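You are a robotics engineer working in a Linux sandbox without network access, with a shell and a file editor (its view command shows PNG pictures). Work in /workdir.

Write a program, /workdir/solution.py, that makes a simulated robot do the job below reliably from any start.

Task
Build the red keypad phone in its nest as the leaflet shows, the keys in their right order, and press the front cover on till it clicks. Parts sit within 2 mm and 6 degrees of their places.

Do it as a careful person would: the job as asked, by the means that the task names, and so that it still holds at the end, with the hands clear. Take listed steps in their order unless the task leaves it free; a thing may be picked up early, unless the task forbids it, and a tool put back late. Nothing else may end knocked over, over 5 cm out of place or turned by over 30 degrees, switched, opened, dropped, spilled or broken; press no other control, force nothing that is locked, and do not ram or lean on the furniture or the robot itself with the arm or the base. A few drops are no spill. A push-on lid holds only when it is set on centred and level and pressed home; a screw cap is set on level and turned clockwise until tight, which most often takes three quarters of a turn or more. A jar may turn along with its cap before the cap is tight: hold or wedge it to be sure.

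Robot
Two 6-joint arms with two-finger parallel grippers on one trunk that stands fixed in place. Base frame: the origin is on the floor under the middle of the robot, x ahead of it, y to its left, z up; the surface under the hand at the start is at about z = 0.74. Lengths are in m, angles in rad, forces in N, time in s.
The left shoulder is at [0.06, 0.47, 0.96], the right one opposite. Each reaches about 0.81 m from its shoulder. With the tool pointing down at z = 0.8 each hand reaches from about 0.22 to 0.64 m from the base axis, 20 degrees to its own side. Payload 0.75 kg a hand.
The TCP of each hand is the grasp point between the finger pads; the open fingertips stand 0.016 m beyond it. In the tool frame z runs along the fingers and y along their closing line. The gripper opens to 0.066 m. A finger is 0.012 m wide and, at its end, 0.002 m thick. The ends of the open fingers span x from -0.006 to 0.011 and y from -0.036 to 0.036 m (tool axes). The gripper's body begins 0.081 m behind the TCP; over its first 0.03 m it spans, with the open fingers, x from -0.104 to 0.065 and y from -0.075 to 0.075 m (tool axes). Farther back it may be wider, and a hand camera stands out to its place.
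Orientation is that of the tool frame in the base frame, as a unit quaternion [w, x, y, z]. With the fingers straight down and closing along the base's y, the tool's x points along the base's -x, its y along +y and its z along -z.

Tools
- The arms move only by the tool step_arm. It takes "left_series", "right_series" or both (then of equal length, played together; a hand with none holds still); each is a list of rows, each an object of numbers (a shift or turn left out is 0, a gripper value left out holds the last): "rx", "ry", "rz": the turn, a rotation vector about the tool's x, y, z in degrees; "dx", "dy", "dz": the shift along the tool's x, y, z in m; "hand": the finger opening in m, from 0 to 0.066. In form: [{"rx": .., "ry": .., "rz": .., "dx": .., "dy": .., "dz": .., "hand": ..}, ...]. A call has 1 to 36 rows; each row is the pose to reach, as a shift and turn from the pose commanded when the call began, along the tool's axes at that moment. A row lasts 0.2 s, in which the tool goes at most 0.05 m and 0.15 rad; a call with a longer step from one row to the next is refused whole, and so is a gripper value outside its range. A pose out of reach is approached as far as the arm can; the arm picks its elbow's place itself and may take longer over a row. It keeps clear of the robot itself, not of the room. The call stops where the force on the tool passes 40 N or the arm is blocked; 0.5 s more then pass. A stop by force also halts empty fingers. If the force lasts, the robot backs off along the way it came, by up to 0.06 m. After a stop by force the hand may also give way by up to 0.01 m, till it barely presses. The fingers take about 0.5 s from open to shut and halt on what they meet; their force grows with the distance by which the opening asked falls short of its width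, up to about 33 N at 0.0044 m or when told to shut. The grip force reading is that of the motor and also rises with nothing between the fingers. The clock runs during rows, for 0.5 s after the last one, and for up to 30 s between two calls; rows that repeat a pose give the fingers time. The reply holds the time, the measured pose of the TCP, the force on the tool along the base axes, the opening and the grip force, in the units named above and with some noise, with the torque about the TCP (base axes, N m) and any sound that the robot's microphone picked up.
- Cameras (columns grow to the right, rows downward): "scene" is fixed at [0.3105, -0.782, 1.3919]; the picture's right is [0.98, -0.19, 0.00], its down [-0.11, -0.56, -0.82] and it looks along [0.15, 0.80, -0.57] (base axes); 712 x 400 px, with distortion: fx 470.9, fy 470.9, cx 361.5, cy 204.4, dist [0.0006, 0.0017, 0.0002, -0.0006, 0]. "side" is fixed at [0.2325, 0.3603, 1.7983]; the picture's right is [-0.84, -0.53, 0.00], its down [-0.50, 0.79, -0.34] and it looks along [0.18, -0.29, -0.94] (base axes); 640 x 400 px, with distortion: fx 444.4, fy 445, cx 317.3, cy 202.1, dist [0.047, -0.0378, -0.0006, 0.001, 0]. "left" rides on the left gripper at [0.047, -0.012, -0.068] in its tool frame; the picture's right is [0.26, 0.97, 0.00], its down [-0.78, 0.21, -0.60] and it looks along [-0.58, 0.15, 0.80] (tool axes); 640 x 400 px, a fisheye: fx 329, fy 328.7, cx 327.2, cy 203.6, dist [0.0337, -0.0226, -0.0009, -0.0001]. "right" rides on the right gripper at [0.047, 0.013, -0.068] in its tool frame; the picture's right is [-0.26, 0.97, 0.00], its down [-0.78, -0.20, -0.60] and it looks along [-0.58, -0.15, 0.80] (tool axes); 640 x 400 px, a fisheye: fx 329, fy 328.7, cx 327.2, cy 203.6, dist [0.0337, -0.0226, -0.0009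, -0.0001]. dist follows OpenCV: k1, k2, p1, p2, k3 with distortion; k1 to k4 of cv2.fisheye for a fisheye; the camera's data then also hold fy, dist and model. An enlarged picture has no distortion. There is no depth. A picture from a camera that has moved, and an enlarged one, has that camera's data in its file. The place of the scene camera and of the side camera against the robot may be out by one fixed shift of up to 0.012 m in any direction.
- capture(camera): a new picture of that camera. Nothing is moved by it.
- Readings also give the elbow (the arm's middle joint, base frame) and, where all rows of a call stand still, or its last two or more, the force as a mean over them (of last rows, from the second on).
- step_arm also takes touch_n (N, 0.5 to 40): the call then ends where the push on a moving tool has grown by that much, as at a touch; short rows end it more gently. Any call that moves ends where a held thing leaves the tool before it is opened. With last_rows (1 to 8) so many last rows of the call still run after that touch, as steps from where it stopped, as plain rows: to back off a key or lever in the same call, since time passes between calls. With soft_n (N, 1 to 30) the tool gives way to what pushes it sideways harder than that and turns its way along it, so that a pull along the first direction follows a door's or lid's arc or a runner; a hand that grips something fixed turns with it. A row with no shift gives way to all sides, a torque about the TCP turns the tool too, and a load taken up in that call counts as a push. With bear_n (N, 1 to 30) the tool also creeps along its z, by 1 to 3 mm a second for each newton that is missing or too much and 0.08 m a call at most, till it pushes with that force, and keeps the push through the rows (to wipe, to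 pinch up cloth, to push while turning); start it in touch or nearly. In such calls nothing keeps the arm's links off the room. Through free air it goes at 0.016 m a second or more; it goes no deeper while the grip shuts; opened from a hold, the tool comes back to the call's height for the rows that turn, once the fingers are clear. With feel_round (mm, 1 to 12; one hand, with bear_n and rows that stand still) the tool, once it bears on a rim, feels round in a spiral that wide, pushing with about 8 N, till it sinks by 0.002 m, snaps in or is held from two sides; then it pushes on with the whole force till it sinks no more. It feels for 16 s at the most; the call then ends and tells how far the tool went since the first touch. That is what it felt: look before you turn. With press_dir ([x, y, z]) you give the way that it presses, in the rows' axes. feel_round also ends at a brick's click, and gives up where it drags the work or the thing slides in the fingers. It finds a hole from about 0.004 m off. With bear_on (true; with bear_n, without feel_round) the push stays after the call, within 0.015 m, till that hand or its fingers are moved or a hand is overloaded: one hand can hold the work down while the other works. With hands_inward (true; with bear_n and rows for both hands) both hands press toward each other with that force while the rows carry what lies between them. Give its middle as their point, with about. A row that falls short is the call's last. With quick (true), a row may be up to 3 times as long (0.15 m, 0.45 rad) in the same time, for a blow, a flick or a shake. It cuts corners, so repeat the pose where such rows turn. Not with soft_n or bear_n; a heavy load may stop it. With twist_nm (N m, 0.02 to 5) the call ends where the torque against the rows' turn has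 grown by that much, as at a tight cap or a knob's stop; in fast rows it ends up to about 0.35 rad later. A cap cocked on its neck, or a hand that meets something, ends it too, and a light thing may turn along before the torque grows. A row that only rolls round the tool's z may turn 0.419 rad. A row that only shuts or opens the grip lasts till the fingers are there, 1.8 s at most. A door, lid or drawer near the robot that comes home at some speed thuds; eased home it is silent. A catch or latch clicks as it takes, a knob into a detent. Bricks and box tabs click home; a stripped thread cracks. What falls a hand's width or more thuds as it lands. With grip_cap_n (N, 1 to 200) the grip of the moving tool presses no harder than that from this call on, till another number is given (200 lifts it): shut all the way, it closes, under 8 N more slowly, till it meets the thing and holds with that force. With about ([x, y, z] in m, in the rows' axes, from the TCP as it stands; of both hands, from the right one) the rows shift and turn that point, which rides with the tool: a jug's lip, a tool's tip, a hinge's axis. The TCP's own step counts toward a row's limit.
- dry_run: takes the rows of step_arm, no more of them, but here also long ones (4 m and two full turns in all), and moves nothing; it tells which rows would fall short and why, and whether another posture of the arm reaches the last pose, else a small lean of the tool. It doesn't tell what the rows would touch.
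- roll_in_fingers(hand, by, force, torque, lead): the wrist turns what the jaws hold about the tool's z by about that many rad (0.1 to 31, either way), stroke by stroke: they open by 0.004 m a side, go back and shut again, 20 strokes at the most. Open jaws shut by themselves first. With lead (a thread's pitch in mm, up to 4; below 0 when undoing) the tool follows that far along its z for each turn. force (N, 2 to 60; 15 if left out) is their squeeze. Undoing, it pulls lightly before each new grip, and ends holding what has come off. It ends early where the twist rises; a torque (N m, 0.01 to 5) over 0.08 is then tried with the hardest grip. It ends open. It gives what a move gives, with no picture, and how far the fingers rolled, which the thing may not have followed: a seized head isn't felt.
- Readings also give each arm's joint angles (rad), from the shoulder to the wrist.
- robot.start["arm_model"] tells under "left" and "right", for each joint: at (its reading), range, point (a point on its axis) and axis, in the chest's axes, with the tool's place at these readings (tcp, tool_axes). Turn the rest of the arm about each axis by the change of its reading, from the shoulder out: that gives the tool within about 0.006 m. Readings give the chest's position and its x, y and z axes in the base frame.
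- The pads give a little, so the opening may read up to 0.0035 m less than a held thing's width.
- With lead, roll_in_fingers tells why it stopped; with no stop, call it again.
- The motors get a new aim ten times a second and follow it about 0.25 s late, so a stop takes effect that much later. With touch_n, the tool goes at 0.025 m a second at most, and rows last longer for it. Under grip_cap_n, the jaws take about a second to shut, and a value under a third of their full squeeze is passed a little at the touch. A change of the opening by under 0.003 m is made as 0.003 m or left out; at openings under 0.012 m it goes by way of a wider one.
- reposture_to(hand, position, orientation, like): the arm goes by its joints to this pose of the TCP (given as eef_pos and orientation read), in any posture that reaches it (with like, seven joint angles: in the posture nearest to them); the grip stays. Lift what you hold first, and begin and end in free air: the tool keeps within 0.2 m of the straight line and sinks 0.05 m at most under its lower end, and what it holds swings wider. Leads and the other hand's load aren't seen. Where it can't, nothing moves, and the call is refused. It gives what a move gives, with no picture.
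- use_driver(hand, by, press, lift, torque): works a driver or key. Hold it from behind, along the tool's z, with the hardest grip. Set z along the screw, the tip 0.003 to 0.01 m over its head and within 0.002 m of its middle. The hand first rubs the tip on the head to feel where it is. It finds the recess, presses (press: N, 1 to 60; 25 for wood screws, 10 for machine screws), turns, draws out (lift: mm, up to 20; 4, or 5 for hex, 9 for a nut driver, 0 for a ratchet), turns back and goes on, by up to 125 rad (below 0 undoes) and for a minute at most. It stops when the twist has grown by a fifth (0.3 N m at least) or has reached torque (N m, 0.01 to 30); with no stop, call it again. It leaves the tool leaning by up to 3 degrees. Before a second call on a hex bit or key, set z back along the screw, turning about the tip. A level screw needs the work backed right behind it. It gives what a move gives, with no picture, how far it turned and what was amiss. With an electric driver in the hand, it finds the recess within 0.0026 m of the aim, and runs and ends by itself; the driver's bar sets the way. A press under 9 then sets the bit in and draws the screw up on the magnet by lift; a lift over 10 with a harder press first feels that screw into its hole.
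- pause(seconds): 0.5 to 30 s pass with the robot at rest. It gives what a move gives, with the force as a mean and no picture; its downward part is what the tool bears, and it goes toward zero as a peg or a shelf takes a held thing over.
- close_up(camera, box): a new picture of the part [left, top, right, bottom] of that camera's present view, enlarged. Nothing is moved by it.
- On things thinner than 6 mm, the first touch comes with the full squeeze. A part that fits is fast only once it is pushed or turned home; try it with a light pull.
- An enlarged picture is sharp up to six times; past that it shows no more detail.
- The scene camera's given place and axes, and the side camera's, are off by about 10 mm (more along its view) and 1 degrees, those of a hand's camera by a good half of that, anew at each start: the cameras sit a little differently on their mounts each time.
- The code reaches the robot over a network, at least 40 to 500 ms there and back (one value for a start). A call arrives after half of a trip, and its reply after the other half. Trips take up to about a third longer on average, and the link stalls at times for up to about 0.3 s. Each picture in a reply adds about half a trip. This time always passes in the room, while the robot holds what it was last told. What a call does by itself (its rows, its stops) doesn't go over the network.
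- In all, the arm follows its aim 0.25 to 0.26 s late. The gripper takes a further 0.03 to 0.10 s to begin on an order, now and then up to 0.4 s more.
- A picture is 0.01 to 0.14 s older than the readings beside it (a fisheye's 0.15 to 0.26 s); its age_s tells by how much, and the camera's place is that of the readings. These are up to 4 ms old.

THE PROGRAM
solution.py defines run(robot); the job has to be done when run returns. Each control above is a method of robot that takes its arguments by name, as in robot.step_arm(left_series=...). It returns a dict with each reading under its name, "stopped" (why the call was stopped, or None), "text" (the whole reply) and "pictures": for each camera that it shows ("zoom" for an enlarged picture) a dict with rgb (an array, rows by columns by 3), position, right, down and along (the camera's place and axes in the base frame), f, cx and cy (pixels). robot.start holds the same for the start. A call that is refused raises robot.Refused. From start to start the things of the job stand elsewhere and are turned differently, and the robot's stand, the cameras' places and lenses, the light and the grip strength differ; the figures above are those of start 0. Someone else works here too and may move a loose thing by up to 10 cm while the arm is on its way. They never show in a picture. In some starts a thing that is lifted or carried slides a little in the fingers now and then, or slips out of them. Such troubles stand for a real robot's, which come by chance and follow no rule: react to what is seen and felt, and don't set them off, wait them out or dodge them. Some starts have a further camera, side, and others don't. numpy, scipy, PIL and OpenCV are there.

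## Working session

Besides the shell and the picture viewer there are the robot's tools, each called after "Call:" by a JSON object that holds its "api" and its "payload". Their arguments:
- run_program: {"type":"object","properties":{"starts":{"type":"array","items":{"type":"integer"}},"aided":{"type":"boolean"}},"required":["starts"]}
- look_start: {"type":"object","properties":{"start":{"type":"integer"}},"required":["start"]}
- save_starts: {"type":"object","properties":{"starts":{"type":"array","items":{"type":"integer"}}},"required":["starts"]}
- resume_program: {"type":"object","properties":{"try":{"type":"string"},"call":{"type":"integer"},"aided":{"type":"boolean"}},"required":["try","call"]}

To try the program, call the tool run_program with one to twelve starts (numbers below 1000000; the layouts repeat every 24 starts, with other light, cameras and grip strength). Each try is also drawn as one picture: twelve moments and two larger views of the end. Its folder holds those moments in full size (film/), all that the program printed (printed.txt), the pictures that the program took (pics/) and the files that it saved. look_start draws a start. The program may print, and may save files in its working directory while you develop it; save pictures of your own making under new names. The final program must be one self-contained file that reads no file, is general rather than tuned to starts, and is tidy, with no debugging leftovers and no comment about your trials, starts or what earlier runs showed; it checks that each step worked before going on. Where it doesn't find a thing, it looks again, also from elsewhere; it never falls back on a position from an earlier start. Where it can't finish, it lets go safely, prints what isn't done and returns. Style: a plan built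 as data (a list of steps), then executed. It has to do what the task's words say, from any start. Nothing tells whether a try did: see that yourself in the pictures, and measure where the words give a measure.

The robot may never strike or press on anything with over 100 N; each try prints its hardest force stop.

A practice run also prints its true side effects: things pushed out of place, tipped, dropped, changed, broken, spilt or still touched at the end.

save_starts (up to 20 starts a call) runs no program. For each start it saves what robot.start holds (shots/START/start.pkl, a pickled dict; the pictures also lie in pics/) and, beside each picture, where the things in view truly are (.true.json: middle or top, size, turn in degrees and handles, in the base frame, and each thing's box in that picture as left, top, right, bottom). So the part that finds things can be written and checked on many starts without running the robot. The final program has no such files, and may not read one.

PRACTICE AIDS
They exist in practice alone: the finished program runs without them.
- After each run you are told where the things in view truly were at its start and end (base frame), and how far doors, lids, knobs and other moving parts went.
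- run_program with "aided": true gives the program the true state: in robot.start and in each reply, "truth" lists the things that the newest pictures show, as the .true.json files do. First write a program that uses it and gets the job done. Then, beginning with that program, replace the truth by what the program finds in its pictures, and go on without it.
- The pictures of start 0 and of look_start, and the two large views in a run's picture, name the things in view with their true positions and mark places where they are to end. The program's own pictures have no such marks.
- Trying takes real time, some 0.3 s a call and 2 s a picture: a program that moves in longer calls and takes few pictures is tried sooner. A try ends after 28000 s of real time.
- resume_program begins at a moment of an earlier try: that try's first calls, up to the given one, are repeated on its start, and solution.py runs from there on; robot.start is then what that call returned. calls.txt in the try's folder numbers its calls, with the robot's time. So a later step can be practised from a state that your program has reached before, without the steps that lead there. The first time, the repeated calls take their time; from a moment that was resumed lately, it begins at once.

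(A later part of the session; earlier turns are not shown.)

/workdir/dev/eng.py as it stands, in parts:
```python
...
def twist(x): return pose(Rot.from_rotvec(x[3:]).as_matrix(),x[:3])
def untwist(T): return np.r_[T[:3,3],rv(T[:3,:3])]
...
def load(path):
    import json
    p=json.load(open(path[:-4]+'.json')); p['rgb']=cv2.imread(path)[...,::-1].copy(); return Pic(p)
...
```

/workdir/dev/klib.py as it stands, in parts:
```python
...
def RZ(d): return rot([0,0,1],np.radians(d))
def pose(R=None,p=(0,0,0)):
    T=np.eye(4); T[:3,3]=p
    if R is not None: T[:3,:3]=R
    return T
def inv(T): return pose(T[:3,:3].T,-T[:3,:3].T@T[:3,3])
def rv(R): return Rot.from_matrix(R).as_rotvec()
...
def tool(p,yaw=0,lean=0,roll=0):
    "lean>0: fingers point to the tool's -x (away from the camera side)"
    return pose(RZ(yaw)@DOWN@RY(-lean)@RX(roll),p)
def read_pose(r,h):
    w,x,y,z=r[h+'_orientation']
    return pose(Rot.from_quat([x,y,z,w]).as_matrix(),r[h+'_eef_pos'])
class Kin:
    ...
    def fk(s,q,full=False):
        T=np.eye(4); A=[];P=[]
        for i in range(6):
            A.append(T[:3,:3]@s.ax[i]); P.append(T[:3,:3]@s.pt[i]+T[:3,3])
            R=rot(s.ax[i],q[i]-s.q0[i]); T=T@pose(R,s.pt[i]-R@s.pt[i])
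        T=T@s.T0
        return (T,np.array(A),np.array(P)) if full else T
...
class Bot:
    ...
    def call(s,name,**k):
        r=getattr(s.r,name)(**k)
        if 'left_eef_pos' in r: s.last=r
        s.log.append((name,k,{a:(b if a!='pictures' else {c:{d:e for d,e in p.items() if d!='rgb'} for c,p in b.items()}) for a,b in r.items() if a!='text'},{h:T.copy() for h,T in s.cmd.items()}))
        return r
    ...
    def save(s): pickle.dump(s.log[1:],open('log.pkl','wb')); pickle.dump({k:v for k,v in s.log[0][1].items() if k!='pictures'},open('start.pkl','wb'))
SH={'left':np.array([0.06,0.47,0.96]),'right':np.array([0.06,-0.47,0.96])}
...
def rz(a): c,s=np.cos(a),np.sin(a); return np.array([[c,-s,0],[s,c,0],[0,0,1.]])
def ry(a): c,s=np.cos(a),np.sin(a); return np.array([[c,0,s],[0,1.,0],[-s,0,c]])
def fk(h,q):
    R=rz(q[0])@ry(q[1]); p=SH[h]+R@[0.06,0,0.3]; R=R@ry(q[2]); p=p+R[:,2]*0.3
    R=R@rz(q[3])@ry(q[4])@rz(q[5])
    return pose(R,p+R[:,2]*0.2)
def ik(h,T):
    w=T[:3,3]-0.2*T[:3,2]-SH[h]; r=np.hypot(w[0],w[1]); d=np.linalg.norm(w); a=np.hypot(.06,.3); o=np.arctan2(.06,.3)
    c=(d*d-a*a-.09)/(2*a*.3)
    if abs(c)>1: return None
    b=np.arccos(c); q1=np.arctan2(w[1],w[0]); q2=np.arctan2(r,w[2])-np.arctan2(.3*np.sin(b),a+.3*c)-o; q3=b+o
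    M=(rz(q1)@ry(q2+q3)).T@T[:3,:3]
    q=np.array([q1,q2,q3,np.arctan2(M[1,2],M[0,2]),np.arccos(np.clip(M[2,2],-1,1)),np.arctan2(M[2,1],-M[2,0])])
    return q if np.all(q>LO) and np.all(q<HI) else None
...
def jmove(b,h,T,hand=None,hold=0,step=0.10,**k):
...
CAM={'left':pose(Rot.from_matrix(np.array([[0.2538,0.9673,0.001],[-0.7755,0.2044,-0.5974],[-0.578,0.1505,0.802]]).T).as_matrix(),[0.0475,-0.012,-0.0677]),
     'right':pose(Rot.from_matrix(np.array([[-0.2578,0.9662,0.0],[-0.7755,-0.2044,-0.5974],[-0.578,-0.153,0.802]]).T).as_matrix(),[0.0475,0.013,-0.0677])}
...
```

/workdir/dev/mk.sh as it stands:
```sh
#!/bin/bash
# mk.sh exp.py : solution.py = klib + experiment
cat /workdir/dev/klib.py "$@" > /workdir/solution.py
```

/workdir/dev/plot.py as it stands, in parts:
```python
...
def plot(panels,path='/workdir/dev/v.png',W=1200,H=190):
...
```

View /workdir/dev/v.png

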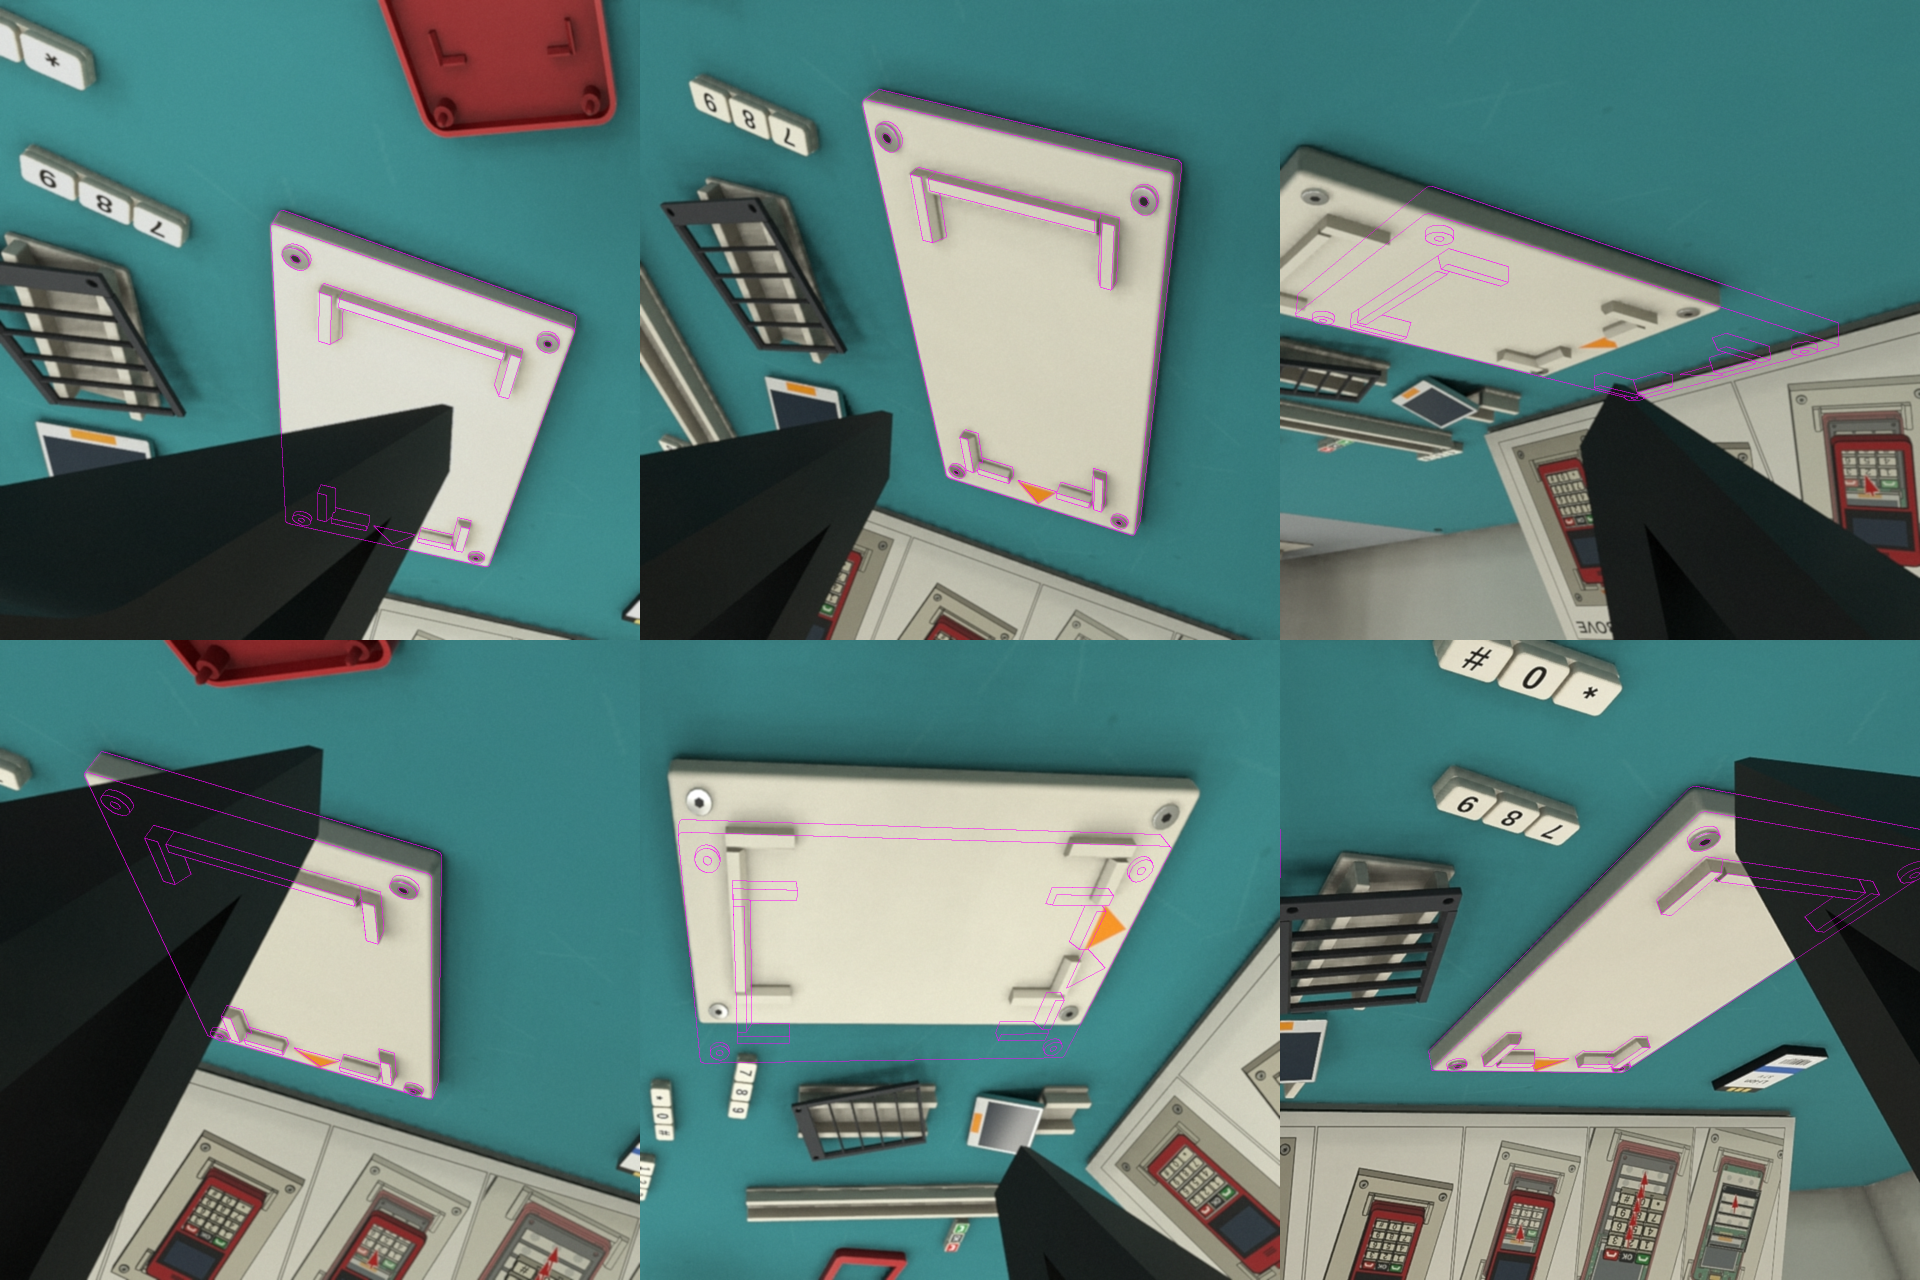

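```bash
cd /workdir; cat > dev/cal2.py <<'E'
import sys; sys.path.insert(0,'/workdir/dev')
from pm import *
from scipy.optimize import least_squares
np.set_printoptions(linewidth=200,suppress=True,precision=2)
O=pickle.load(open('dev/cal1.pkl','rb'))
def grav(h,q):
    # unit gravity torques for three point masses: elbow, wrist, hand
    R1=rz(q[0]); R2=R1@ry(q[1]); pe=SH[h]+R2@[0.06,0,0.3]; R3=R2@ry(q[2]); pw=pe+R3[:,2]*0.3; R4=R3@rz(q[3]); R5=R4@ry(q[4]); R6=R5@rz(q[5]); ph=pw+R6@[0.01,0,0.1]
    ax=[R1[:,2],R2[:,1],R3[:,1],R4[:,2],R5[:,1],R6[:,2]]; pt=[SH[h],SH[h],pe,pw,pw,pw]
    ms=[((SH[h]+pe)/2+(pe-SH[h])*0.15,0.8,1),((pe+pw)/2,0.75,2),(ph,0.95,5)]
    return np.array([sum(m*np.cross(p-pt[i],[0,0,-9.81])@ax[i] for p,m,l in ms if i<=l) for i in range(6)])
def prep(run,h):
    D=[]
    for x in O[run]:
        if x['h']!=h or x['q']<0.45: continue
        Tr=x['read']@inv(CAM[h]); q=ik(h,Tr)
        if q is None: continue
        D.append(dict(x,qr=q,g=grav(h,q),qc=ik(h,x['cmd'])))
    return D
def model(h,d,x,mode):
    q=d['qr']+x[:6]
    if 'g' in mode: q=q+x[12:18]*d['g']
    if 's' in mode: q=q+x[18:24]*np.tanh(d['g']/0.05)
    if 'b' in mode: q=q+x[24:30]*np.tanh((d['qc']-d['qr'])/0.002)
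    if 'k' in mode: q=q+x[30:36]*d['qr']
    if 'h' in mode: q=q+x[36:42]*np.sin(d['qr'])+x[42:48]*np.cos(d['qr'])
    return fk(h,q)@CAM[h]@twist(x[6:12])
if __name__=='__main__':
  for run in O:
    for h in('left','right'):
        D=prep(run,h)
        for mode in('','g','gs','gb','gk','gh','gsbkh'):
            def f(x,full=False):
                W=pose(RZ(-90),[0.54,0.012,0.74])@twist(np.r_[x[48:50],0,0,0,x[50]])
                r=np.array([untwist(inv(d['T'])@inv(model(h,d,x,mode))@W) for d in D])*[1e3,1e3,1e3,100,100,100]
                return r if full else np.r_[r.ravel(),x[:48]*3,x[48:]*100]
            s=least_squares(f,np.zeros(51),loss='soft_l1'); r=f(s.x,True)
            print(run,h,len(D),mode.ljust(6),'rms mm',np.sqrt((r[:,:3]**2).mean(0)),'deg',np.sqrt((r[:,3:]**2).mean(0))*0.573)
            if mode in('g',): print('    off',np.degrees(s.x[:6]),'mount',s.x[6:9]*1e3,np.degrees(s.x[9:12]),'sag',np.degrees(s.x[12:18]),'nest',s.x[48:50]*1e3,np.degrees(s.x[50]))
E
time python3 dev/cal2.py
```

```text
010_start12 left 30        rms mm [0.36 0.44 0.32] deg [0.15 0.17 0.1 ]
010_start12 left 30 g      rms mm [0.35 0.42 0.32] deg [0.15 0.17 0.11]
    off [ 1.91  0.21 -0.51 -6.61 -0.54 -0.71] mount [ 2.22 -3.7  -5.45] [-0.15  0.33 -0.65] sag [-0.   -0.01 -0.04 -0.02  0.04  0.48] nest [-8.26 -1.38] -0.14555895891675735
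010_start12 left 30 gs     rms mm [0.33 0.41 0.31] deg [0.16 0.18 0.1 ]
010_start12 left 30 gb     rms mm [0.29 0.37 0.3 ] deg [0.17 0.18 0.1 ]
010_start12 left 30 gk     rms mm [0.33 0.35 0.32] deg [0.15 0.17 0.11]
010_start12 left 30 gh     rms mm [0.34 0.32 0.31] deg [0.14 0.16 0.13]
010_start12 left 30 gsbkh  rms mm [0.25 0.27 0.26] deg [0.13 0.17 0.11]
010_start12 right 32        rms mm [0.23 0.41 0.37] deg [0.1  0.11 0.06]
010_start12 right 32 g      rms mm [0.24 0.38 0.32] deg [0.1  0.11 0.06]
    off [-1.07  0.01  0.36  1.73  1.18 -1.48] mount [-2.77 -2.7   6.43] [-0.85  0.94 -1.13] sag [ 0.   -0.01 -0.04 -0.1   0.22  0.59] nest [-15.31  -6.  ] -0.491317125792548
010_start12 right 32 gs     rms mm [0.26 0.37 0.31] deg [0.1  0.11 0.06]
010_start12 right 32 gb     rms mm [0.24 0.38 0.32] deg [0.09 0.12 0.06]
010_start12 right 32 gk     rms mm [0.25 0.36 0.26] deg [0.09 0.12 0.05]
010_start12 right 32 gh     rms mm [0.23 0.33 0.24] deg [0.09 0.11 0.05]
010_start12 right 32 gsbkh  rms mm [0.24 0.3  0.22] deg [0.09 0.11 0.05]
010_start2 left 34        rms mm [0.4  0.4  0.44] deg [0.09 0.19 0.08]
010_start2 left 34 g      rms mm [0.35 0.4  0.39] deg [0.08 0.2  0.07]
    off [ 0.51  0.19  0.19 -1.25  2.92  0.01] mount [-4.19  1.15  0.27] [-0.05 -0.18 -0.11] sag [-0.   -0.01 -0.12  0.1   0.07 -1.52] nest [-14.01 -13.41] -0.014132476779115416
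010_start2 left 34 gs     rms mm [0.34 0.41 0.38] deg [0.08 0.19 0.07]
010_start2 left 34 gb     rms mm [0.34 0.4  0.39] deg [0.08 0.2  0.07]
010_start2 left 34 gk     rms mm [0.35 0.41 0.38] deg [0.08 0.19 0.07]
010_start2 left 34 gh     rms mm [0.33 0.38 0.38] deg [0.09 0.2  0.06]
010_start2 left 34 gsbkh  rms mm [0.29 0.38 0.37] deg [0.08 0.19 0.08]
010_start2 right 32        rms mm [0.41 0.67 0.46] deg [0.15 0.17 0.08]
010_start2 right 32 g      rms mm [0.42 0.56 0.47] deg [0.14 0.18 0.08]
    off [ 0.59  0.23 -0.1  -3.33 -1.26 -1.5 ] mount [2.56 1.88 0.52] [ 0.49  0.76 -1.31] sag [ 0.   -0.02  0.08  0.14  0.11  0.04] nest [-11.65   0.64] -0.2031675069674718
010_start2 right 32 gs     rms mm [0.41 0.56 0.45] deg [0.15 0.18 0.08]
010_start2 right 32 gb     rms mm [0.42 0.55 0.45] deg [0.13 0.18 0.09]
010_start2 right 32 gk     rms mm [0.39 0.44 0.43] deg [0.14 0.18 0.08]
010_start2 right 32 gh     rms mm [0.37 0.43 0.43] deg [0.14 0.18 0.08]
010_start2 right 32 gsbkh  rms mm [0.35 0.4  0.37] deg [0.13 0.17 0.07]
010_start7 left 33        rms mm [0.22 0.24 0.24] deg [0.09 0.17 0.06]
010_start7 left 33 g      rms mm [0.18 0.24 0.24] deg [0.09 0.17 0.06]
    off [ 0.89 -0.08  0.08 -2.39  1.02 -1.41] mount [-2.3   5.11  0.1 ] [-0.19  0.81 -1.14] sag [ 0.   -0.   -0.04  0.13  0.06 -1.08] nest [-13.8   -7.84] -0.0631574268872181
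010_start7 left 33 gs     rms mm [0.18 0.24 0.24] deg [0.09 0.17 0.06]
010_start7 left 33 gb     rms mm [0.19 0.21 0.24] deg [0.09 0.17 0.05]
010_start7 left 33 gk     rms mm [0.14 0.25 0.21] deg [0.09 0.17 0.06]
010_start7 left 33 gh     rms mm [0.13 0.25 0.22] deg [0.09 0.17 0.06]
010_start7 left 33 gsbkh  rms mm [0.14 0.22 0.2 ] deg [0.08 0.16 0.06]
010_start7 right 33        rms mm [0.46 0.44 0.55] deg [0.16 0.24 0.09]
010_start7 right 33 g      rms mm [0.47 0.36 0.56] deg [0.14 0.25 0.09]
    off [ 0.69  0.35 -0.06 -2.95 -2.89 -0.33] mount [-0.39 -0.16 -0.91] [ 0.2  -0.05 -0.45] sag [ 0.   -0.02  0.06  0.02 -0.12  2.02] nest [-13.34   4.34] -0.11167223953036291
010_start7 right 33 gs     rms mm [0.48 0.34 0.54] deg [0.14 0.25 0.09]
010_start7 right 33 gb     rms mm [0.42 0.35 0.58] deg [0.13 0.24 0.09]
010_start7 right 33 gk     rms mm [0.39 0.29 0.47] deg [0.14 0.24 0.11]
010_start7 right 33 gh     rms mm [0.35 0.27 0.46] deg [0.14 0.25 0.11]
010_start7 right 33 gsbkh  rms mm [0.3  0.27 0.47] deg [0.13 0.24 0.1 ]
real	2m8.888s
user	3m10.399s
sys	0m0.152s
```

```bash
cd /workdir
cat > dev/cal3.py <<'E'
from cal2 import *
res={}
for run in O:
    D={h:prep(run,h) for h in('left','right')}
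    def f(x,full=False):
        W=pose(RZ(-90),[0.54,0.012,0.74])@twist(x[24:30])
        r=np.array([untwist(inv(d['T'])@inv(model(h,d,x[12*i:12*i+12],''))@W) for i,h in enumerate(D) for d in D[h]])*[1e3,1e3,1e3,100,100,100]
        return r if full else np.r_[r.ravel(),x[:24]*3,x[24:]*[1,1,1,1,1,1]]
    s=least_squares(f,np.zeros(30),loss='soft_l1'); r=f(s.x,True); x=s.x; res[run]=x
    print(run,'rms',np.sqrt((r**2).mean(0)),'nest',x[24:27]*1e3,np.degrees(x[27:]))
    for i in(0,12): print('    off',np.degrees(x[i:i+6]),'mount',x[i+6:i+9]*1e3,np.degrees(x[i+9:i+12]))
    st=pickle.load(open('runs/'+run+'/start.pkl','rb')); print([ (t['name'][:6],t['centre'],t['yaw']) for t in st['truth'] if t['name'] in('ringer speaker','earpiece')],st['chest position'],st['chest axes'])
pickle.dump(res,open('dev/cal3.pkl','wb'))
E
cd /workdir; PYTHONPATH=dev python3 dev/cal3.py
cat > dev/fr1.py <<'E'
from cal2 import *
from plot import plot
P=[]
for run in O:
  log=pickle.load(open('runs/'+run+'/log.pkl','rb'))
  for h in('left','right'):
    E=[];G=[];S=[];qp=None
    for name,kw,r,cmd in log:
        if name!='step_arm' or h+'_series' not in kw: continue
        qc_=ik(h,cmd[h]); qr=ik(h,read_pose(r,h))
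        if qp is not None and qr is not None and kw[h+'_series'][-1]==kw[h+'_series'][-2:][0] and len(kw[h+'_series'])>2:
            E.append(np.degrees(qr-qc_)); G.append(grav(h,qc_)); S.append(np.degrees(qc_-qp))
        qp=qc_
    E,G,S=map(np.array,(E,G,S))
    for j in range(6):
        ok=np.abs(S[:,j])>2; s=np.sign(S[ok,j]); A=np.c_[s*0+1,G[ok,j],s,s*np.abs(G[ok,j])]
        c=np.linalg.solve(A.T@A+1e-3*np.eye(4),A.T@E[ok,j]); print(run,h,j,ok.sum(),c,'res %.3f'%np.std(E[ok,j]-A@c))
        if run=='010_start2' and h=='left': P.append(('j%d'%j,[(G[ok,j][s>0] if j in(1,2,3,4) else S[ok,j][s>0],E[ok,j][s>0]),(G[ok,j][s<0] if j in(1,2,3,4) else S[ok,j][s<0],E[ok,j][s<0])]))
plot(P,H=150)
E
PYTHONPATH=dev python3 dev/fr1.py
```

```text
Traceback (most recent call last):
  File "/workdir/dev/cal3.py", line 1, in <module>
    from cal2 import *
  File "/workdir/dev/cal2.py", line 2, in <module>
    from pm import *
  File "/workdir/dev/pm.py", line 1, in <module>
    from eng import *
  File "/workdir/dev/eng.py", line 1, in <module>
    import numpy as np, cv2
ModuleNotFoundError: No module named 'cv2'
Traceback (most recent call last):
  File "/workdir/dev/fr1.py", line 1, in <module>
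    from cal2 import *
  File "/workdir/dev/cal2.py", line 2, in <module>
    from pm import *
  File "/workdir/dev/pm.py", line 1, in <module>
    from eng import *
  File "/workdir/dev/eng.py", line 1, in <module>
    import numpy as np, cv2
ModuleNotFoundError: No module named 'cv2'
```

View /workdir/dev/v.png

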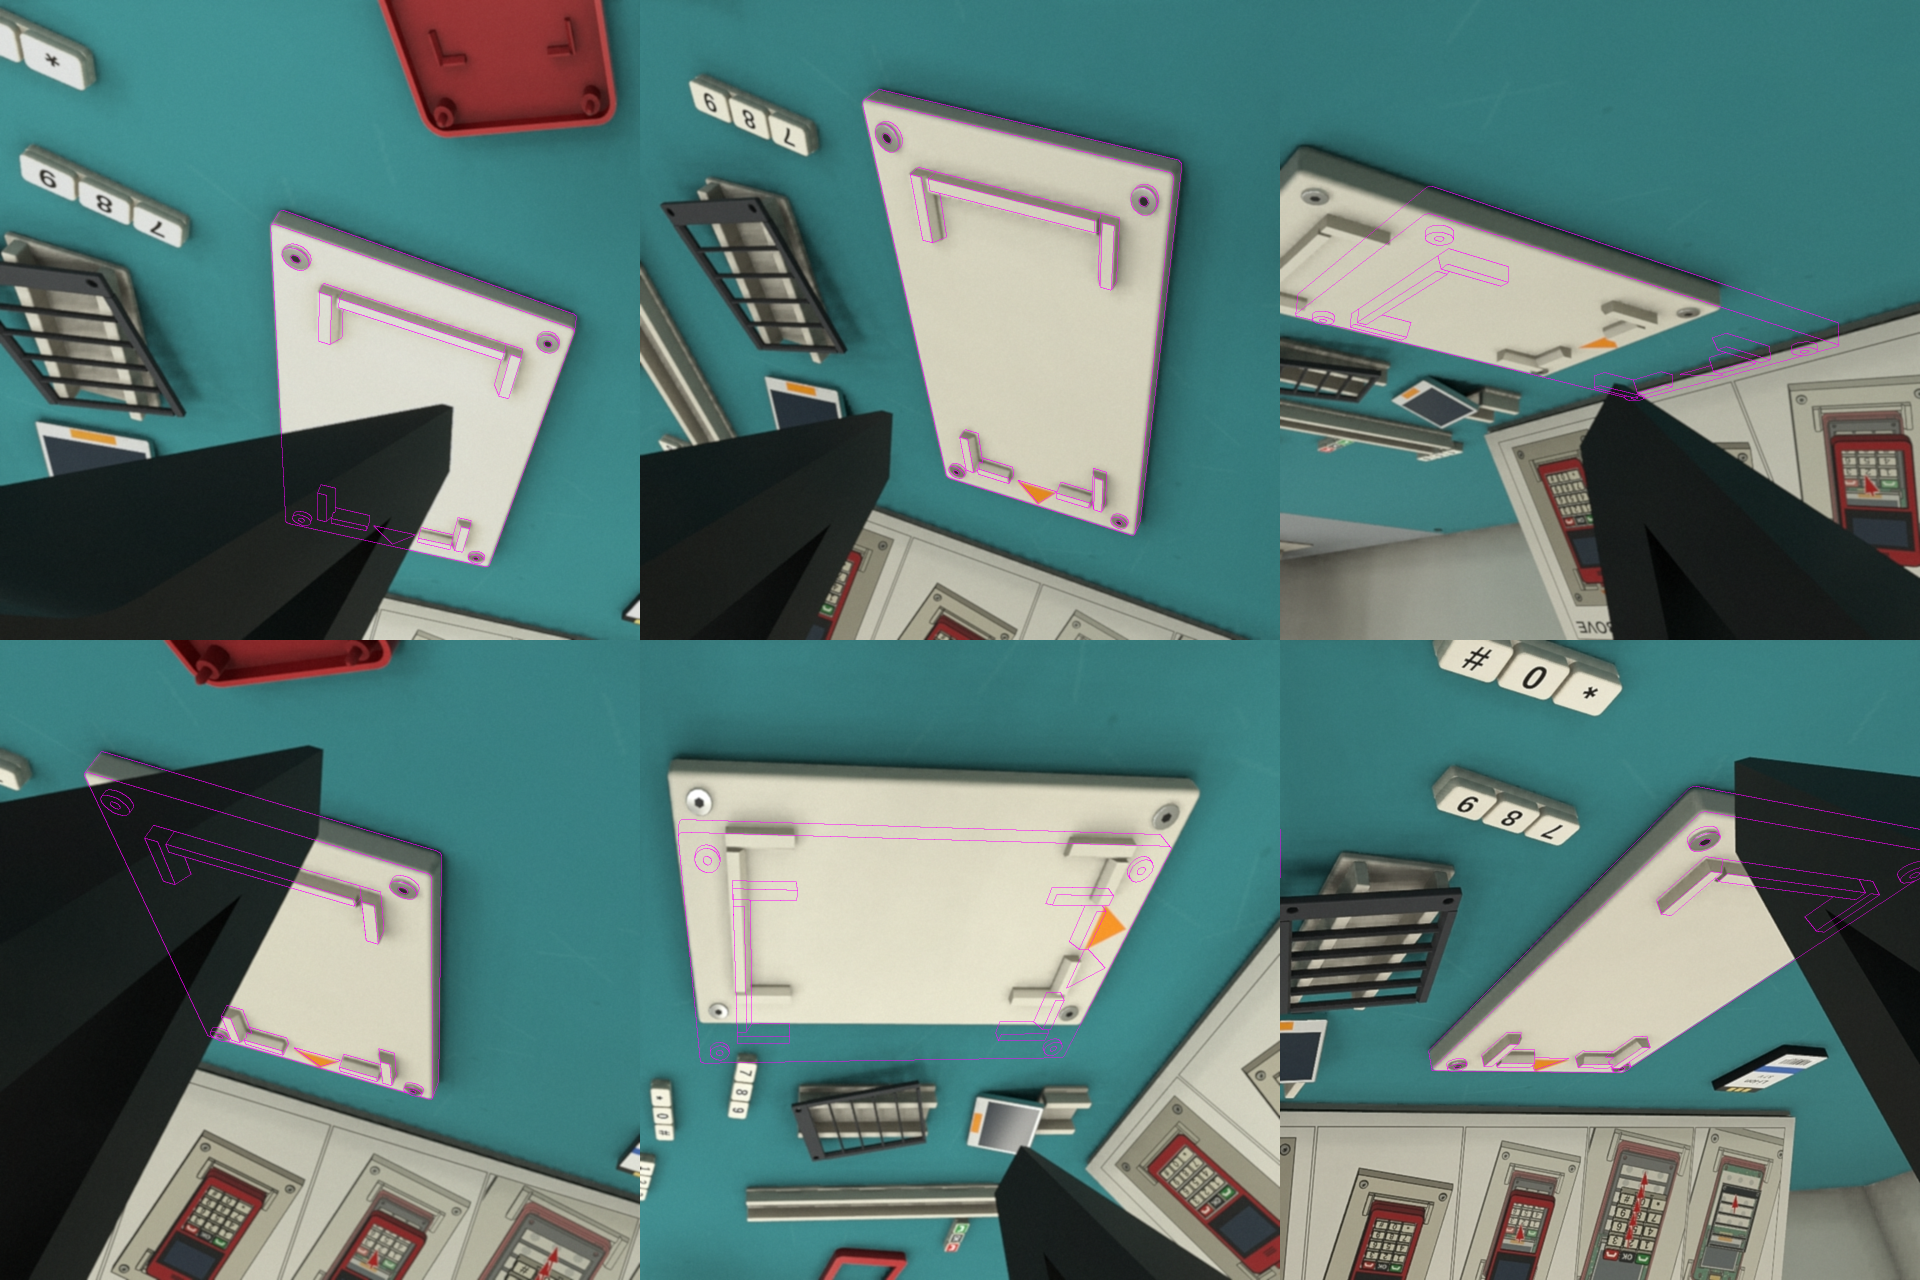

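```bash
cd /workdir; export OMP_NUM_THREADS=1 OPENBLAS_NUM_THREADS=1; python3 dev/cal3.py; python3 dev/fr1.py
```

```text
010_start12 rms [0.33 0.61 0.36 0.2  0.25 0.27] nest [-9.62 -2.3   0.65] [ 0.08  0.11 -0.68]
    off [ 1.96 -0.11 -0.29 -6.6  -0.55 -0.49] mount [ 3.27 -3.47 -5.72] [-0.14  0.12 -0.53]
    off [-1.66 -0.38  0.53  1.73  1.23 -1.62] mount [-3.5  -3.54  6.32] [-0.94  1.09 -1.2 ]
[('ringer', [0.49, 0.232, 0.753], -90.0), ('earpie', [0.49, 0.333, 0.753], -90.0)] [0.0001, -0.0001, 0.96] [[1.0, 0.0, 0.0], [0.0, 1.0, 0.0], [0.0, 0.0, 1.0]]
010_start2 rms [0.4  0.51 0.45 0.18 0.3  0.13] nest [-20.66  -9.09   0.39] [-0.17  0.17  0.76]
    off [ 1.2   0.1  -0.11 -1.27  2.97 -0.02] mount [-4.4   2.21 -0.62] [ 0.06 -0.12 -0.09]
    off [ 1.67 -0.02  0.29 -3.28 -1.25 -1.44] mount [2.36 2.11 0.44] [ 0.51  0.82 -1.19]
[('ringer', [0.49, 0.232, 0.753], -90.0), ('earpie', [0.491, 0.337, 0.753], -88.0)] [-0.0, 0.0, 0.96] [[1.0, -0.0002, 0.0], [0.0002, 1.0, 0.0], [0.0, 0.0, 1.0]]
010_start7 rms [0.38 0.32 0.39 0.12 0.29 0.12] nest [-20.38  -3.33  -0.74] [-0.27  0.27  0.62]
    off [ 1.59  0.16 -0.11 -2.41  1.06 -1.39] mount [-2.46  6.93 -1.05] [-0.04  0.83 -1.1 ]
    off [ 1.52  0.11  0.27 -2.87 -2.92 -0.27] mount [-0.8  -0.41 -0.47] [ 0.23  0.04 -0.3 ]
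[('ringer', [0.491, 0.228, 0.753], -90.0), ('earpie', [0.49, 0.332, 0.753], -90.0)] [0.0001, 0.0, 0.96] [[1.0, -0.0002, 0.0], [0.0002, 1.0, 0.0], [0.0, 0.0, 1.0]]
010_start12 left 0 35 [-0.08  0.   -0.16  0.  ] res 0.058
010_start12 left 1 21 [-1.05  0.21 -1.02 -0.01] res 0.092
010_start12 left 2 34 [ 2.2  -0.63 -1.17  0.17] res 0.331
010_start12 left 3 33 [ 0.32 -0.44 -0.16  0.3 ] res 0.295
010_start12 left 4 35 [ 0.28 -0.35 -0.14 -0.55] res 0.300
010_start12 left 5 36 [-0.23 -1.39 -0.09 -5.41] res 0.322
010_start12 right 0 32 [-0.02  0.   -0.16  0.  ] res 0.078
010_start12 right 1 25 [-1.39  0.23 -0.8  -0.05] res 0.201
010_start12 right 2 35 [ 2.75 -0.72 -1.8   0.36] res 0.444
010_start12 right 3 36 [ 0.17 -0.53 -0.12  0.  ] res 0.216
010_start12 right 4 35 [ 0.19 -0.46 -0.09 -0.72] res 0.297
010_start12 right 5 36 [-0.11 -0.61 -0.25  1.86] res 0.262
010_start2 left 0 35 [-0.03  0.   -0.18  0.  ] res 0.069
010_start2 left 1 21 [-0.86  0.2  -1.03 -0.03] res 0.102
010_start2 left 2 34 [ 2.48 -0.68 -2.3   0.49] res 0.220
010_start2 left 3 33 [ 0.36 -0.22 -0.2   0.3 ] res 0.231
010_start2 left 4 35 [ 0.17  0.2  -0.24  0.41] res 0.258
010_start2 left 5 36 [-0.19 -1.38 -0.17 -3.38] res 0.296
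010_start2 right 0 32 [-0.03  0.   -0.14  0.  ] res 0.086
010_start2 right 1 25 [-1.41  0.22 -0.57 -0.07] res 0.169
010_start2 right 2 35 [ 1.99 -0.52 -1.12  0.19] res 0.359
010_start2 right 3 36 [ 0.36 -1.02 -0.08 -0.45] res 0.279
010_start2 right 4 35 [ 0.14 -0.22 -0.15 -0.35] res 0.270
010_start2 right 5 36 [-0.25 -0.22 -0.29  2.33] res 0.304
010_start7 left 0 35 [-0.04  0.   -0.11  0.  ] res 0.100
010_start7 left 1 22 [-0.84  0.17 -0.85 -0.04] res 0.265
010_start7 left 2 34 [-2.53  0.68  2.82 -0.85] res 0.446
010_start7 left 3 34 [ 0.23 -0.24  0.06 -0.45] res 0.405
010_start7 left 4 34 [ 0.38 -1.12 -0.24 -0.11] res 0.329
010_start7 left 5 36 [-0.14 -6.09 -0.25  5.12] res 0.438
010_start7 right 0 32 [-0.05  0.   -0.15  0.  ] res 0.150
010_start7 right 1 24 [-0.93  0.17 -0.94 -0.  ] res 0.275
010_start7 right 2 35 [ 2.06 -0.55 -2.55  0.6 ] res 0.639
010_start7 right 3 36 [ 0.31 -1.55 -0.14 -0.36] res 0.309
010_start7 right 4 35 [ 0.13 -0.19 -0.21  0.4 ] res 0.378
010_start7 right 5 36 [-0.3   4.32 -0.28  9.16] res 0.406
```

```bash
cd /workdir; export OMP_NUM_THREADS=1 OPENBLAS_NUM_THREADS=1; cat > dev/fr1.py <<'E'
from cal2 import *
from plot import plot
P=[]
for run in O:
  log=pickle.load(open('runs/'+run+'/log.pkl','rb'))
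  for h in('left','right'):
    E=[];G=[];S=[];B=[];qp=None;qs=None
    for name,kw,r,cmd in log:
        if name!='step_arm' or h+'_series' not in kw: continue
        if r['stopped'] or any('reach' in a for a in r): print('stop',r['stopped'])
        qc_=ik(h,cmd[h]); qr=ik(h,read_pose(r,h)); rows_=kw[h+'_series']
        if len(rows_)>3 and rows_[-1]==rows_[-2] and qr is not None:
            tw=lambda w:twist(np.r_[w['dx'],w['dy'],w['dz'],np.radians([w['rx'],w['ry'],w['rz']])])
            qp=ik(h,cmd[h]@inv(tw(rows_[-1]))@tw(rows_[-4]))
            E.append(np.degrees(qr-qc_)); G.append(grav(h,qc_)); S.append(np.degrees(qc_-qp))
            B.append(np.degrees([(ik(h,twist(np.eye(6)[k]*1e-5)@cmd[h])-qc_)/1e-5 for k in range(6)]).T)
    E,G,S,B=map(np.array,(E,G,S,B))
    ok=np.abs(S)>0.3
    def f(x,full=False):
        c=x[6:].reshape(6,4); e=E-B@x[:6]; s=np.sign(S)
        r=e-(c[:,0]+c[:,1]*G+c[:,2]*s+c[:,3]*s*np.abs(G))
        return (e,r) if full else np.r_[r[ok]/0.05,x[6:]*1,x[6::4]*20]
    s=least_squares(f,np.zeros(30),loss='soft_l1'); e,r=f(s.x,True)
    print(run,h,s.x[:3]*1e3,np.degrees(s.x[3:6]))
    for j in range(6):
        print('   ',j,ok[:,j].sum(),s.x[6:].reshape(6,4)[j],'res %.3f'%np.std(r[ok[:,j],j]))
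        if run=='010_start2' and h=='left': P.append(('j%d'%j,[(np.clip(S[:,j],-6,6),e[:,j])]))
plot(P,H=150)
E
python3 dev/fr1.py | head -45
```

```text
010_start12 left [14.73 -5.79  1.68] [-0.31 -0.84 -0.03]
    0 28 [-0.    0.   -0.17  0.  ] res 0.059
    1 25 [ 0.01  0.15 -0.87 -0.03] res 0.143
    2 29 [ 0.01  0.08 -0.29 -0.05] res 0.214
    3 27 [-0.06  0.49 -0.08  0.07] res 0.317
    4 29 [-0.1   0.26 -0.15 -0.64] res 0.218
    5 30 [ 0.01  0.22 -0.07 -0.4 ] res 0.304
010_start12 right [10.4  18.15  6.87] [ 0.97 -0.57 -0.05]
    0 27 [-0.    0.   -0.17 -0.  ] res 0.072
    1 29 [-0.01  0.15 -0.62 -0.07] res 0.270
    2 31 [-0.    0.15 -0.63  0.04] res 0.346
    3 32 [-0.11  0.27 -0.03 -0.66] res 0.163
    4 30 [-0.06  0.12 -0.16 -0.28] res 0.273
    5 32 [-0.02 -0.09 -0.24 -0.23] res 0.222
010_start2 left [14.14 -5.85  2.31] [-0.35 -0.79 -0.07]
    0 28 [ 0.   -0.   -0.18  0.  ] res 0.066
    1 25 [ 0.06  0.16 -0.95 -0.04] res 0.193
    2 29 [ 0.02  0.09 -1.31  0.23] res 0.170
    3 27 [-0.    0.48 -0.24  0.26] res 0.192
    4 29 [-0.16  0.34 -0.2   0.21] res 0.180
    5 30 [-0.03  0.2  -0.19 -0.55] res 0.277
010_start2 right [10.59 16.84  6.69] [ 0.99 -0.61  0.12]
    0 27 [ 0.    0.   -0.15 -0.  ] res 0.056
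    1 29 [ 0.    0.15 -0.35 -0.09] res 0.280
    2 31 [-0.01  0.13  0.2  -0.17] res 0.285
    3 32 [-0.03  0.44 -0.11  0.06] res 0.143
    4 30 [-0.07  0.38 -0.19  0.04] res 0.256
    5 32 [ 0.06 -3.51 -0.25 -0.08] res 0.192
010_start7 left [ 8.41 -6.92  0.  ] [-0.26 -0.42  0.18]
    0 29 [ 0.    0.   -0.11  0.  ] res 0.096
    1 28 [-0.03  0.07 -0.71 -0.05] res 0.282
    2 31 [-0.02  0.15  1.41 -0.52] res 0.387
    3 30 [ 0.01  0.18 -0.09 -0.06] res 0.323
    4 30 [ 0.09  0.27 -0.3   0.31] res 0.315
    5 32 [ 0.16  0.24 -0.15 -0.55] res 0.371
010_start7 right [15.03 22.79  7.55] [ 1.29 -0.82  0.11]
    0 25 [-0.   -0.   -0.18  0.  ] res 0.136
    1 27 [ 0.04  0.16 -0.18 -0.1 ] res 0.236
    2 29 [ 0.    0.13 -0.   -0.11] res 0.427
    3 30 [-0.15  0.71 -0.19  0.24] res 0.193
    4 28 [-0.15  1.44 -0.14  0.09] res 0.260
    5 30 [ 0.04 -0.32 -0.18  0.81] res 0.245
```

View /workdir/dev/v.png

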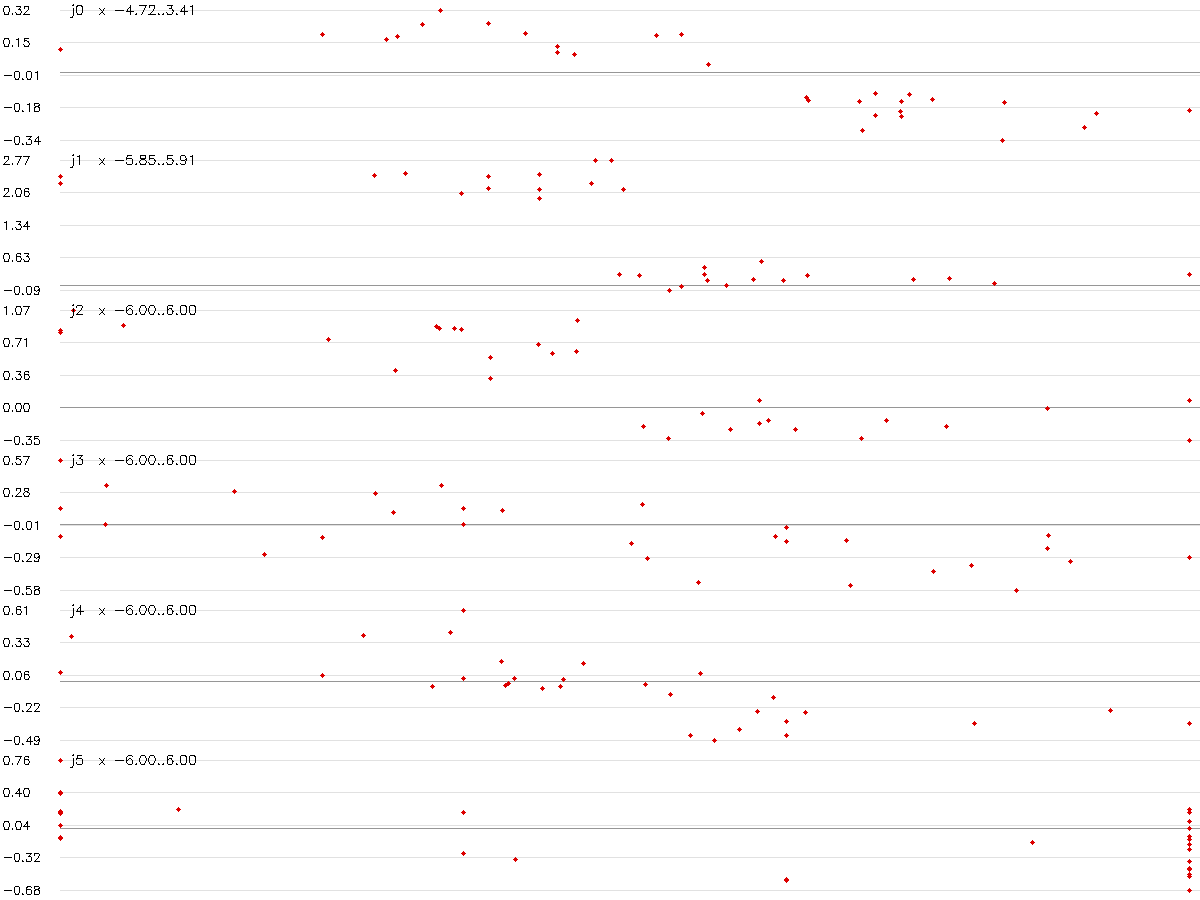

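```bash
cd /workdir; cat dev/e2.py dev/e3.py dev/an2.py; tail -20 runs/007_start0/solution.py | head -3;  tail -8 runs/008_start0/solution.py
```

```text
def run(robot):
    np.set_printoptions(precision=3,suppress=True,linewidth=160)
    b=Bot(robot); h='left'
    jmove(b,'right',tool([0.35,-0.3,0.95],0,0))
    def show(t):
        r=b.last; T=read_pose(r,h); print(t,r['time'],'pos',T[:3,3]*1e3,'dq',np.degrees(qc(r,h)-ik(h,b.cmd[h])),'q',qc(r,h),r[h+'_force'])
    jmove(b,h,tool([0.48,0.1,0.82],0,15)); show('arr')
    for s in (0.5,0.5,1,2,4,8,16):
        b.call('pause',seconds=s); show('pause')
    q=ik(h,b.cmd[h])
    for j in (0,1,2,4):
        for d in (1,1,1,1,1,1,-1,-1,-1,-1,-1,-1):
            q=q.copy(); q[j]+=np.radians(0.3*d)*(1 if j!=1 else -1); jmove(b,h,q); show('j%d %d'%(j,d))
    b.save()
def run(robot):
    b=Bot(robot); h='left'
    jmove(b,'right',tool([0.35,-0.3,0.95],0,0))
    T=tool([0.48,0.1,0.82],0,15)
    jmove(b,h,T)
    for n in (1,1,1,1,1,1,5,5,5,20,20,20):
        b.call('step_arm',left_series=[dict(dx=0.0)]*n)
    for ax in (0,1,2):
        for d in [1]*10+[-1]*14:
            T=T.copy(); T[ax,3]+=d*0.0005; b.goto(h,T)
    b.save()
import sys,glob; sys.path.insert(0,'/workdir/dev')
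from klib import *; from plot import plot
L=pickle.load(open(sorted(glob.glob('/workdir/runs/*'))[-1]+'/log.pkl','rb'))
h='left'; L=[l for l in L[1:] if 'time' in l[2]]
C=np.degrees([ik(h,l[3][h]) for l in L]); Q=np.degrees([qc(l[2],h) for l in L]); Q2=np.degrees([ik(h,read_pose(l[2],h)) for l in L])
F=np.array([l[2][h+'_force'] for l in L])
plot([('q%d cmd red, read green, ik(eef) blue'%j,[C[:,j],Q[:,j],Q2[:,j]]) for j in range(5)]+[('F',list(F.T))],H=170)
        if q is None or q[2]<0.5: continue
        pts=np.array([[0,y,0.016,1] for y in(-.036,.036)]+[[x,y,z,1] for x in(-.104,.065) for y in(-.075,.075) for z in(-.081,-.13)])@T.T
        if pts[:,2].min()<zmin or pts[:,0].max()>0.70: continue
    T=tool([0.48,0.1,0.82],0,15)
    jmove(b,h,T)
    for n in (1,1,1,1,1,1,5,5,5,20,20,20):
        b.call('step_arm',left_series=[dict(dx=0.0)]*n)
    for ax in (0,1,2):
        for d in [1]*10+[-1]*14:
            T=T.copy(); T[ax,3]+=d*0.0005; b.goto(h,T)
    b.save()
```

```bash
cd /workdir; cat >> dev/klib.py <<'E'
def which(robot):
    import os
    s=os.path.basename(os.getcwd())
    if 'start' in s: return int(s.split('start')[-1])
    k=lambda st:np.array([t['centre'] for t in st['truth'] if 'shell' in t['name'] or 'cover' in t['name']]).ravel()
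    for n in range(24):
        a,c=k(pickle.load(open('/workdir/shots/%d/start.pkl'%n,'rb'))),k(robot.start)
        if a.shape==c.shape and np.abs(a-c).max()<0.002: return n
def sync(b,h,T):
    x,y,z,w=Rot.from_matrix(T[:3,:3]).as_quat(); b.cmd[h]=T.copy()
    return b.call('reposture_to',hand=h,position=[float(v) for v in T[:3,3]],orientation=[float(v) for v in(w,x,y,z)])
def jrows(b,h,qs,hand=None,**k):
    rows=[]
    for q in qs:
        A=fk(h,q); D=inv(b.cmd[h])@A
        rows.append(dict(zip(('dx','dy','dz','rx','ry','rz'),map(float,np.r_[D[:3,3],np.degrees(rv(D[:3,:3]))]))))
        if hand is not None: rows[-1]['hand']=hand
    b.cmd[h]=A
    return b.call('step_arm',**{h+'_series':rows},**k)
E
cat > dev/e6.py <<'E'
def run(robot):
    import os
    b=Bot(robot); h='left'; n=which(robot); print(n,os.getcwd())
    jmove(b,'right',tool([0.35,-0.3,0.95],0,0))
    T=tool([0.53,0.05,0.81],-45,20); jmove(b,h,tool([0.45,0.15,0.88],-45,20)); print(sync(b,h,T)['text'][:200]); q=ik(h,T); e=np.eye(6)*np.pi/180
    if n==0:
        for j,s,m in((0,0.025,36),(1,0.06,50),(2,0.05,40),(4,0.05,30)):
            for d in(-1,1):
                for i in range(m): q=q+e[j]*s*d; jrows(b,h,[q])
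            b.save()
    if n==1:
        for d,m in((np.array([0,1.5,0,0,0,0]),1),(np.array([1,2,-1.5,1,1.5,1]),1),(np.array([1,2,-1.5,1,1.5,1]),4),(np.array([1,2,1.5,1,-1.5,1]),10)):
            d=np.radians(d)
            for i in range(26):
                g=q+np.radians(0.03)*max(0,i-7)
                jrows(b,h,[g-d*1.3-e[1]*2]*2+[g-d]*2+[g-d*(1-k/m) for k in range(1,m+1)])
                if i%2: b.call('pause',seconds=1)
            b.save()
    if n==2:
        A=np.radians([0.2,1.2,0.6,0.3,0.3,0.3])
        for amp,dec in((1.0,1),(1.5,0.85),(2.5,0.85),(0.7,1)):
            for i in range(24):
                g=q+np.radians(0.04)*(i if i<14 else 27-i)
                jrows(b,h,[g+A*amp*(-1)**k*dec**k for k in range(12)]+[g])
            b.save()
    b.save()
E
dev/mk.sh dev/e6.py
```

```text
(no output)
```

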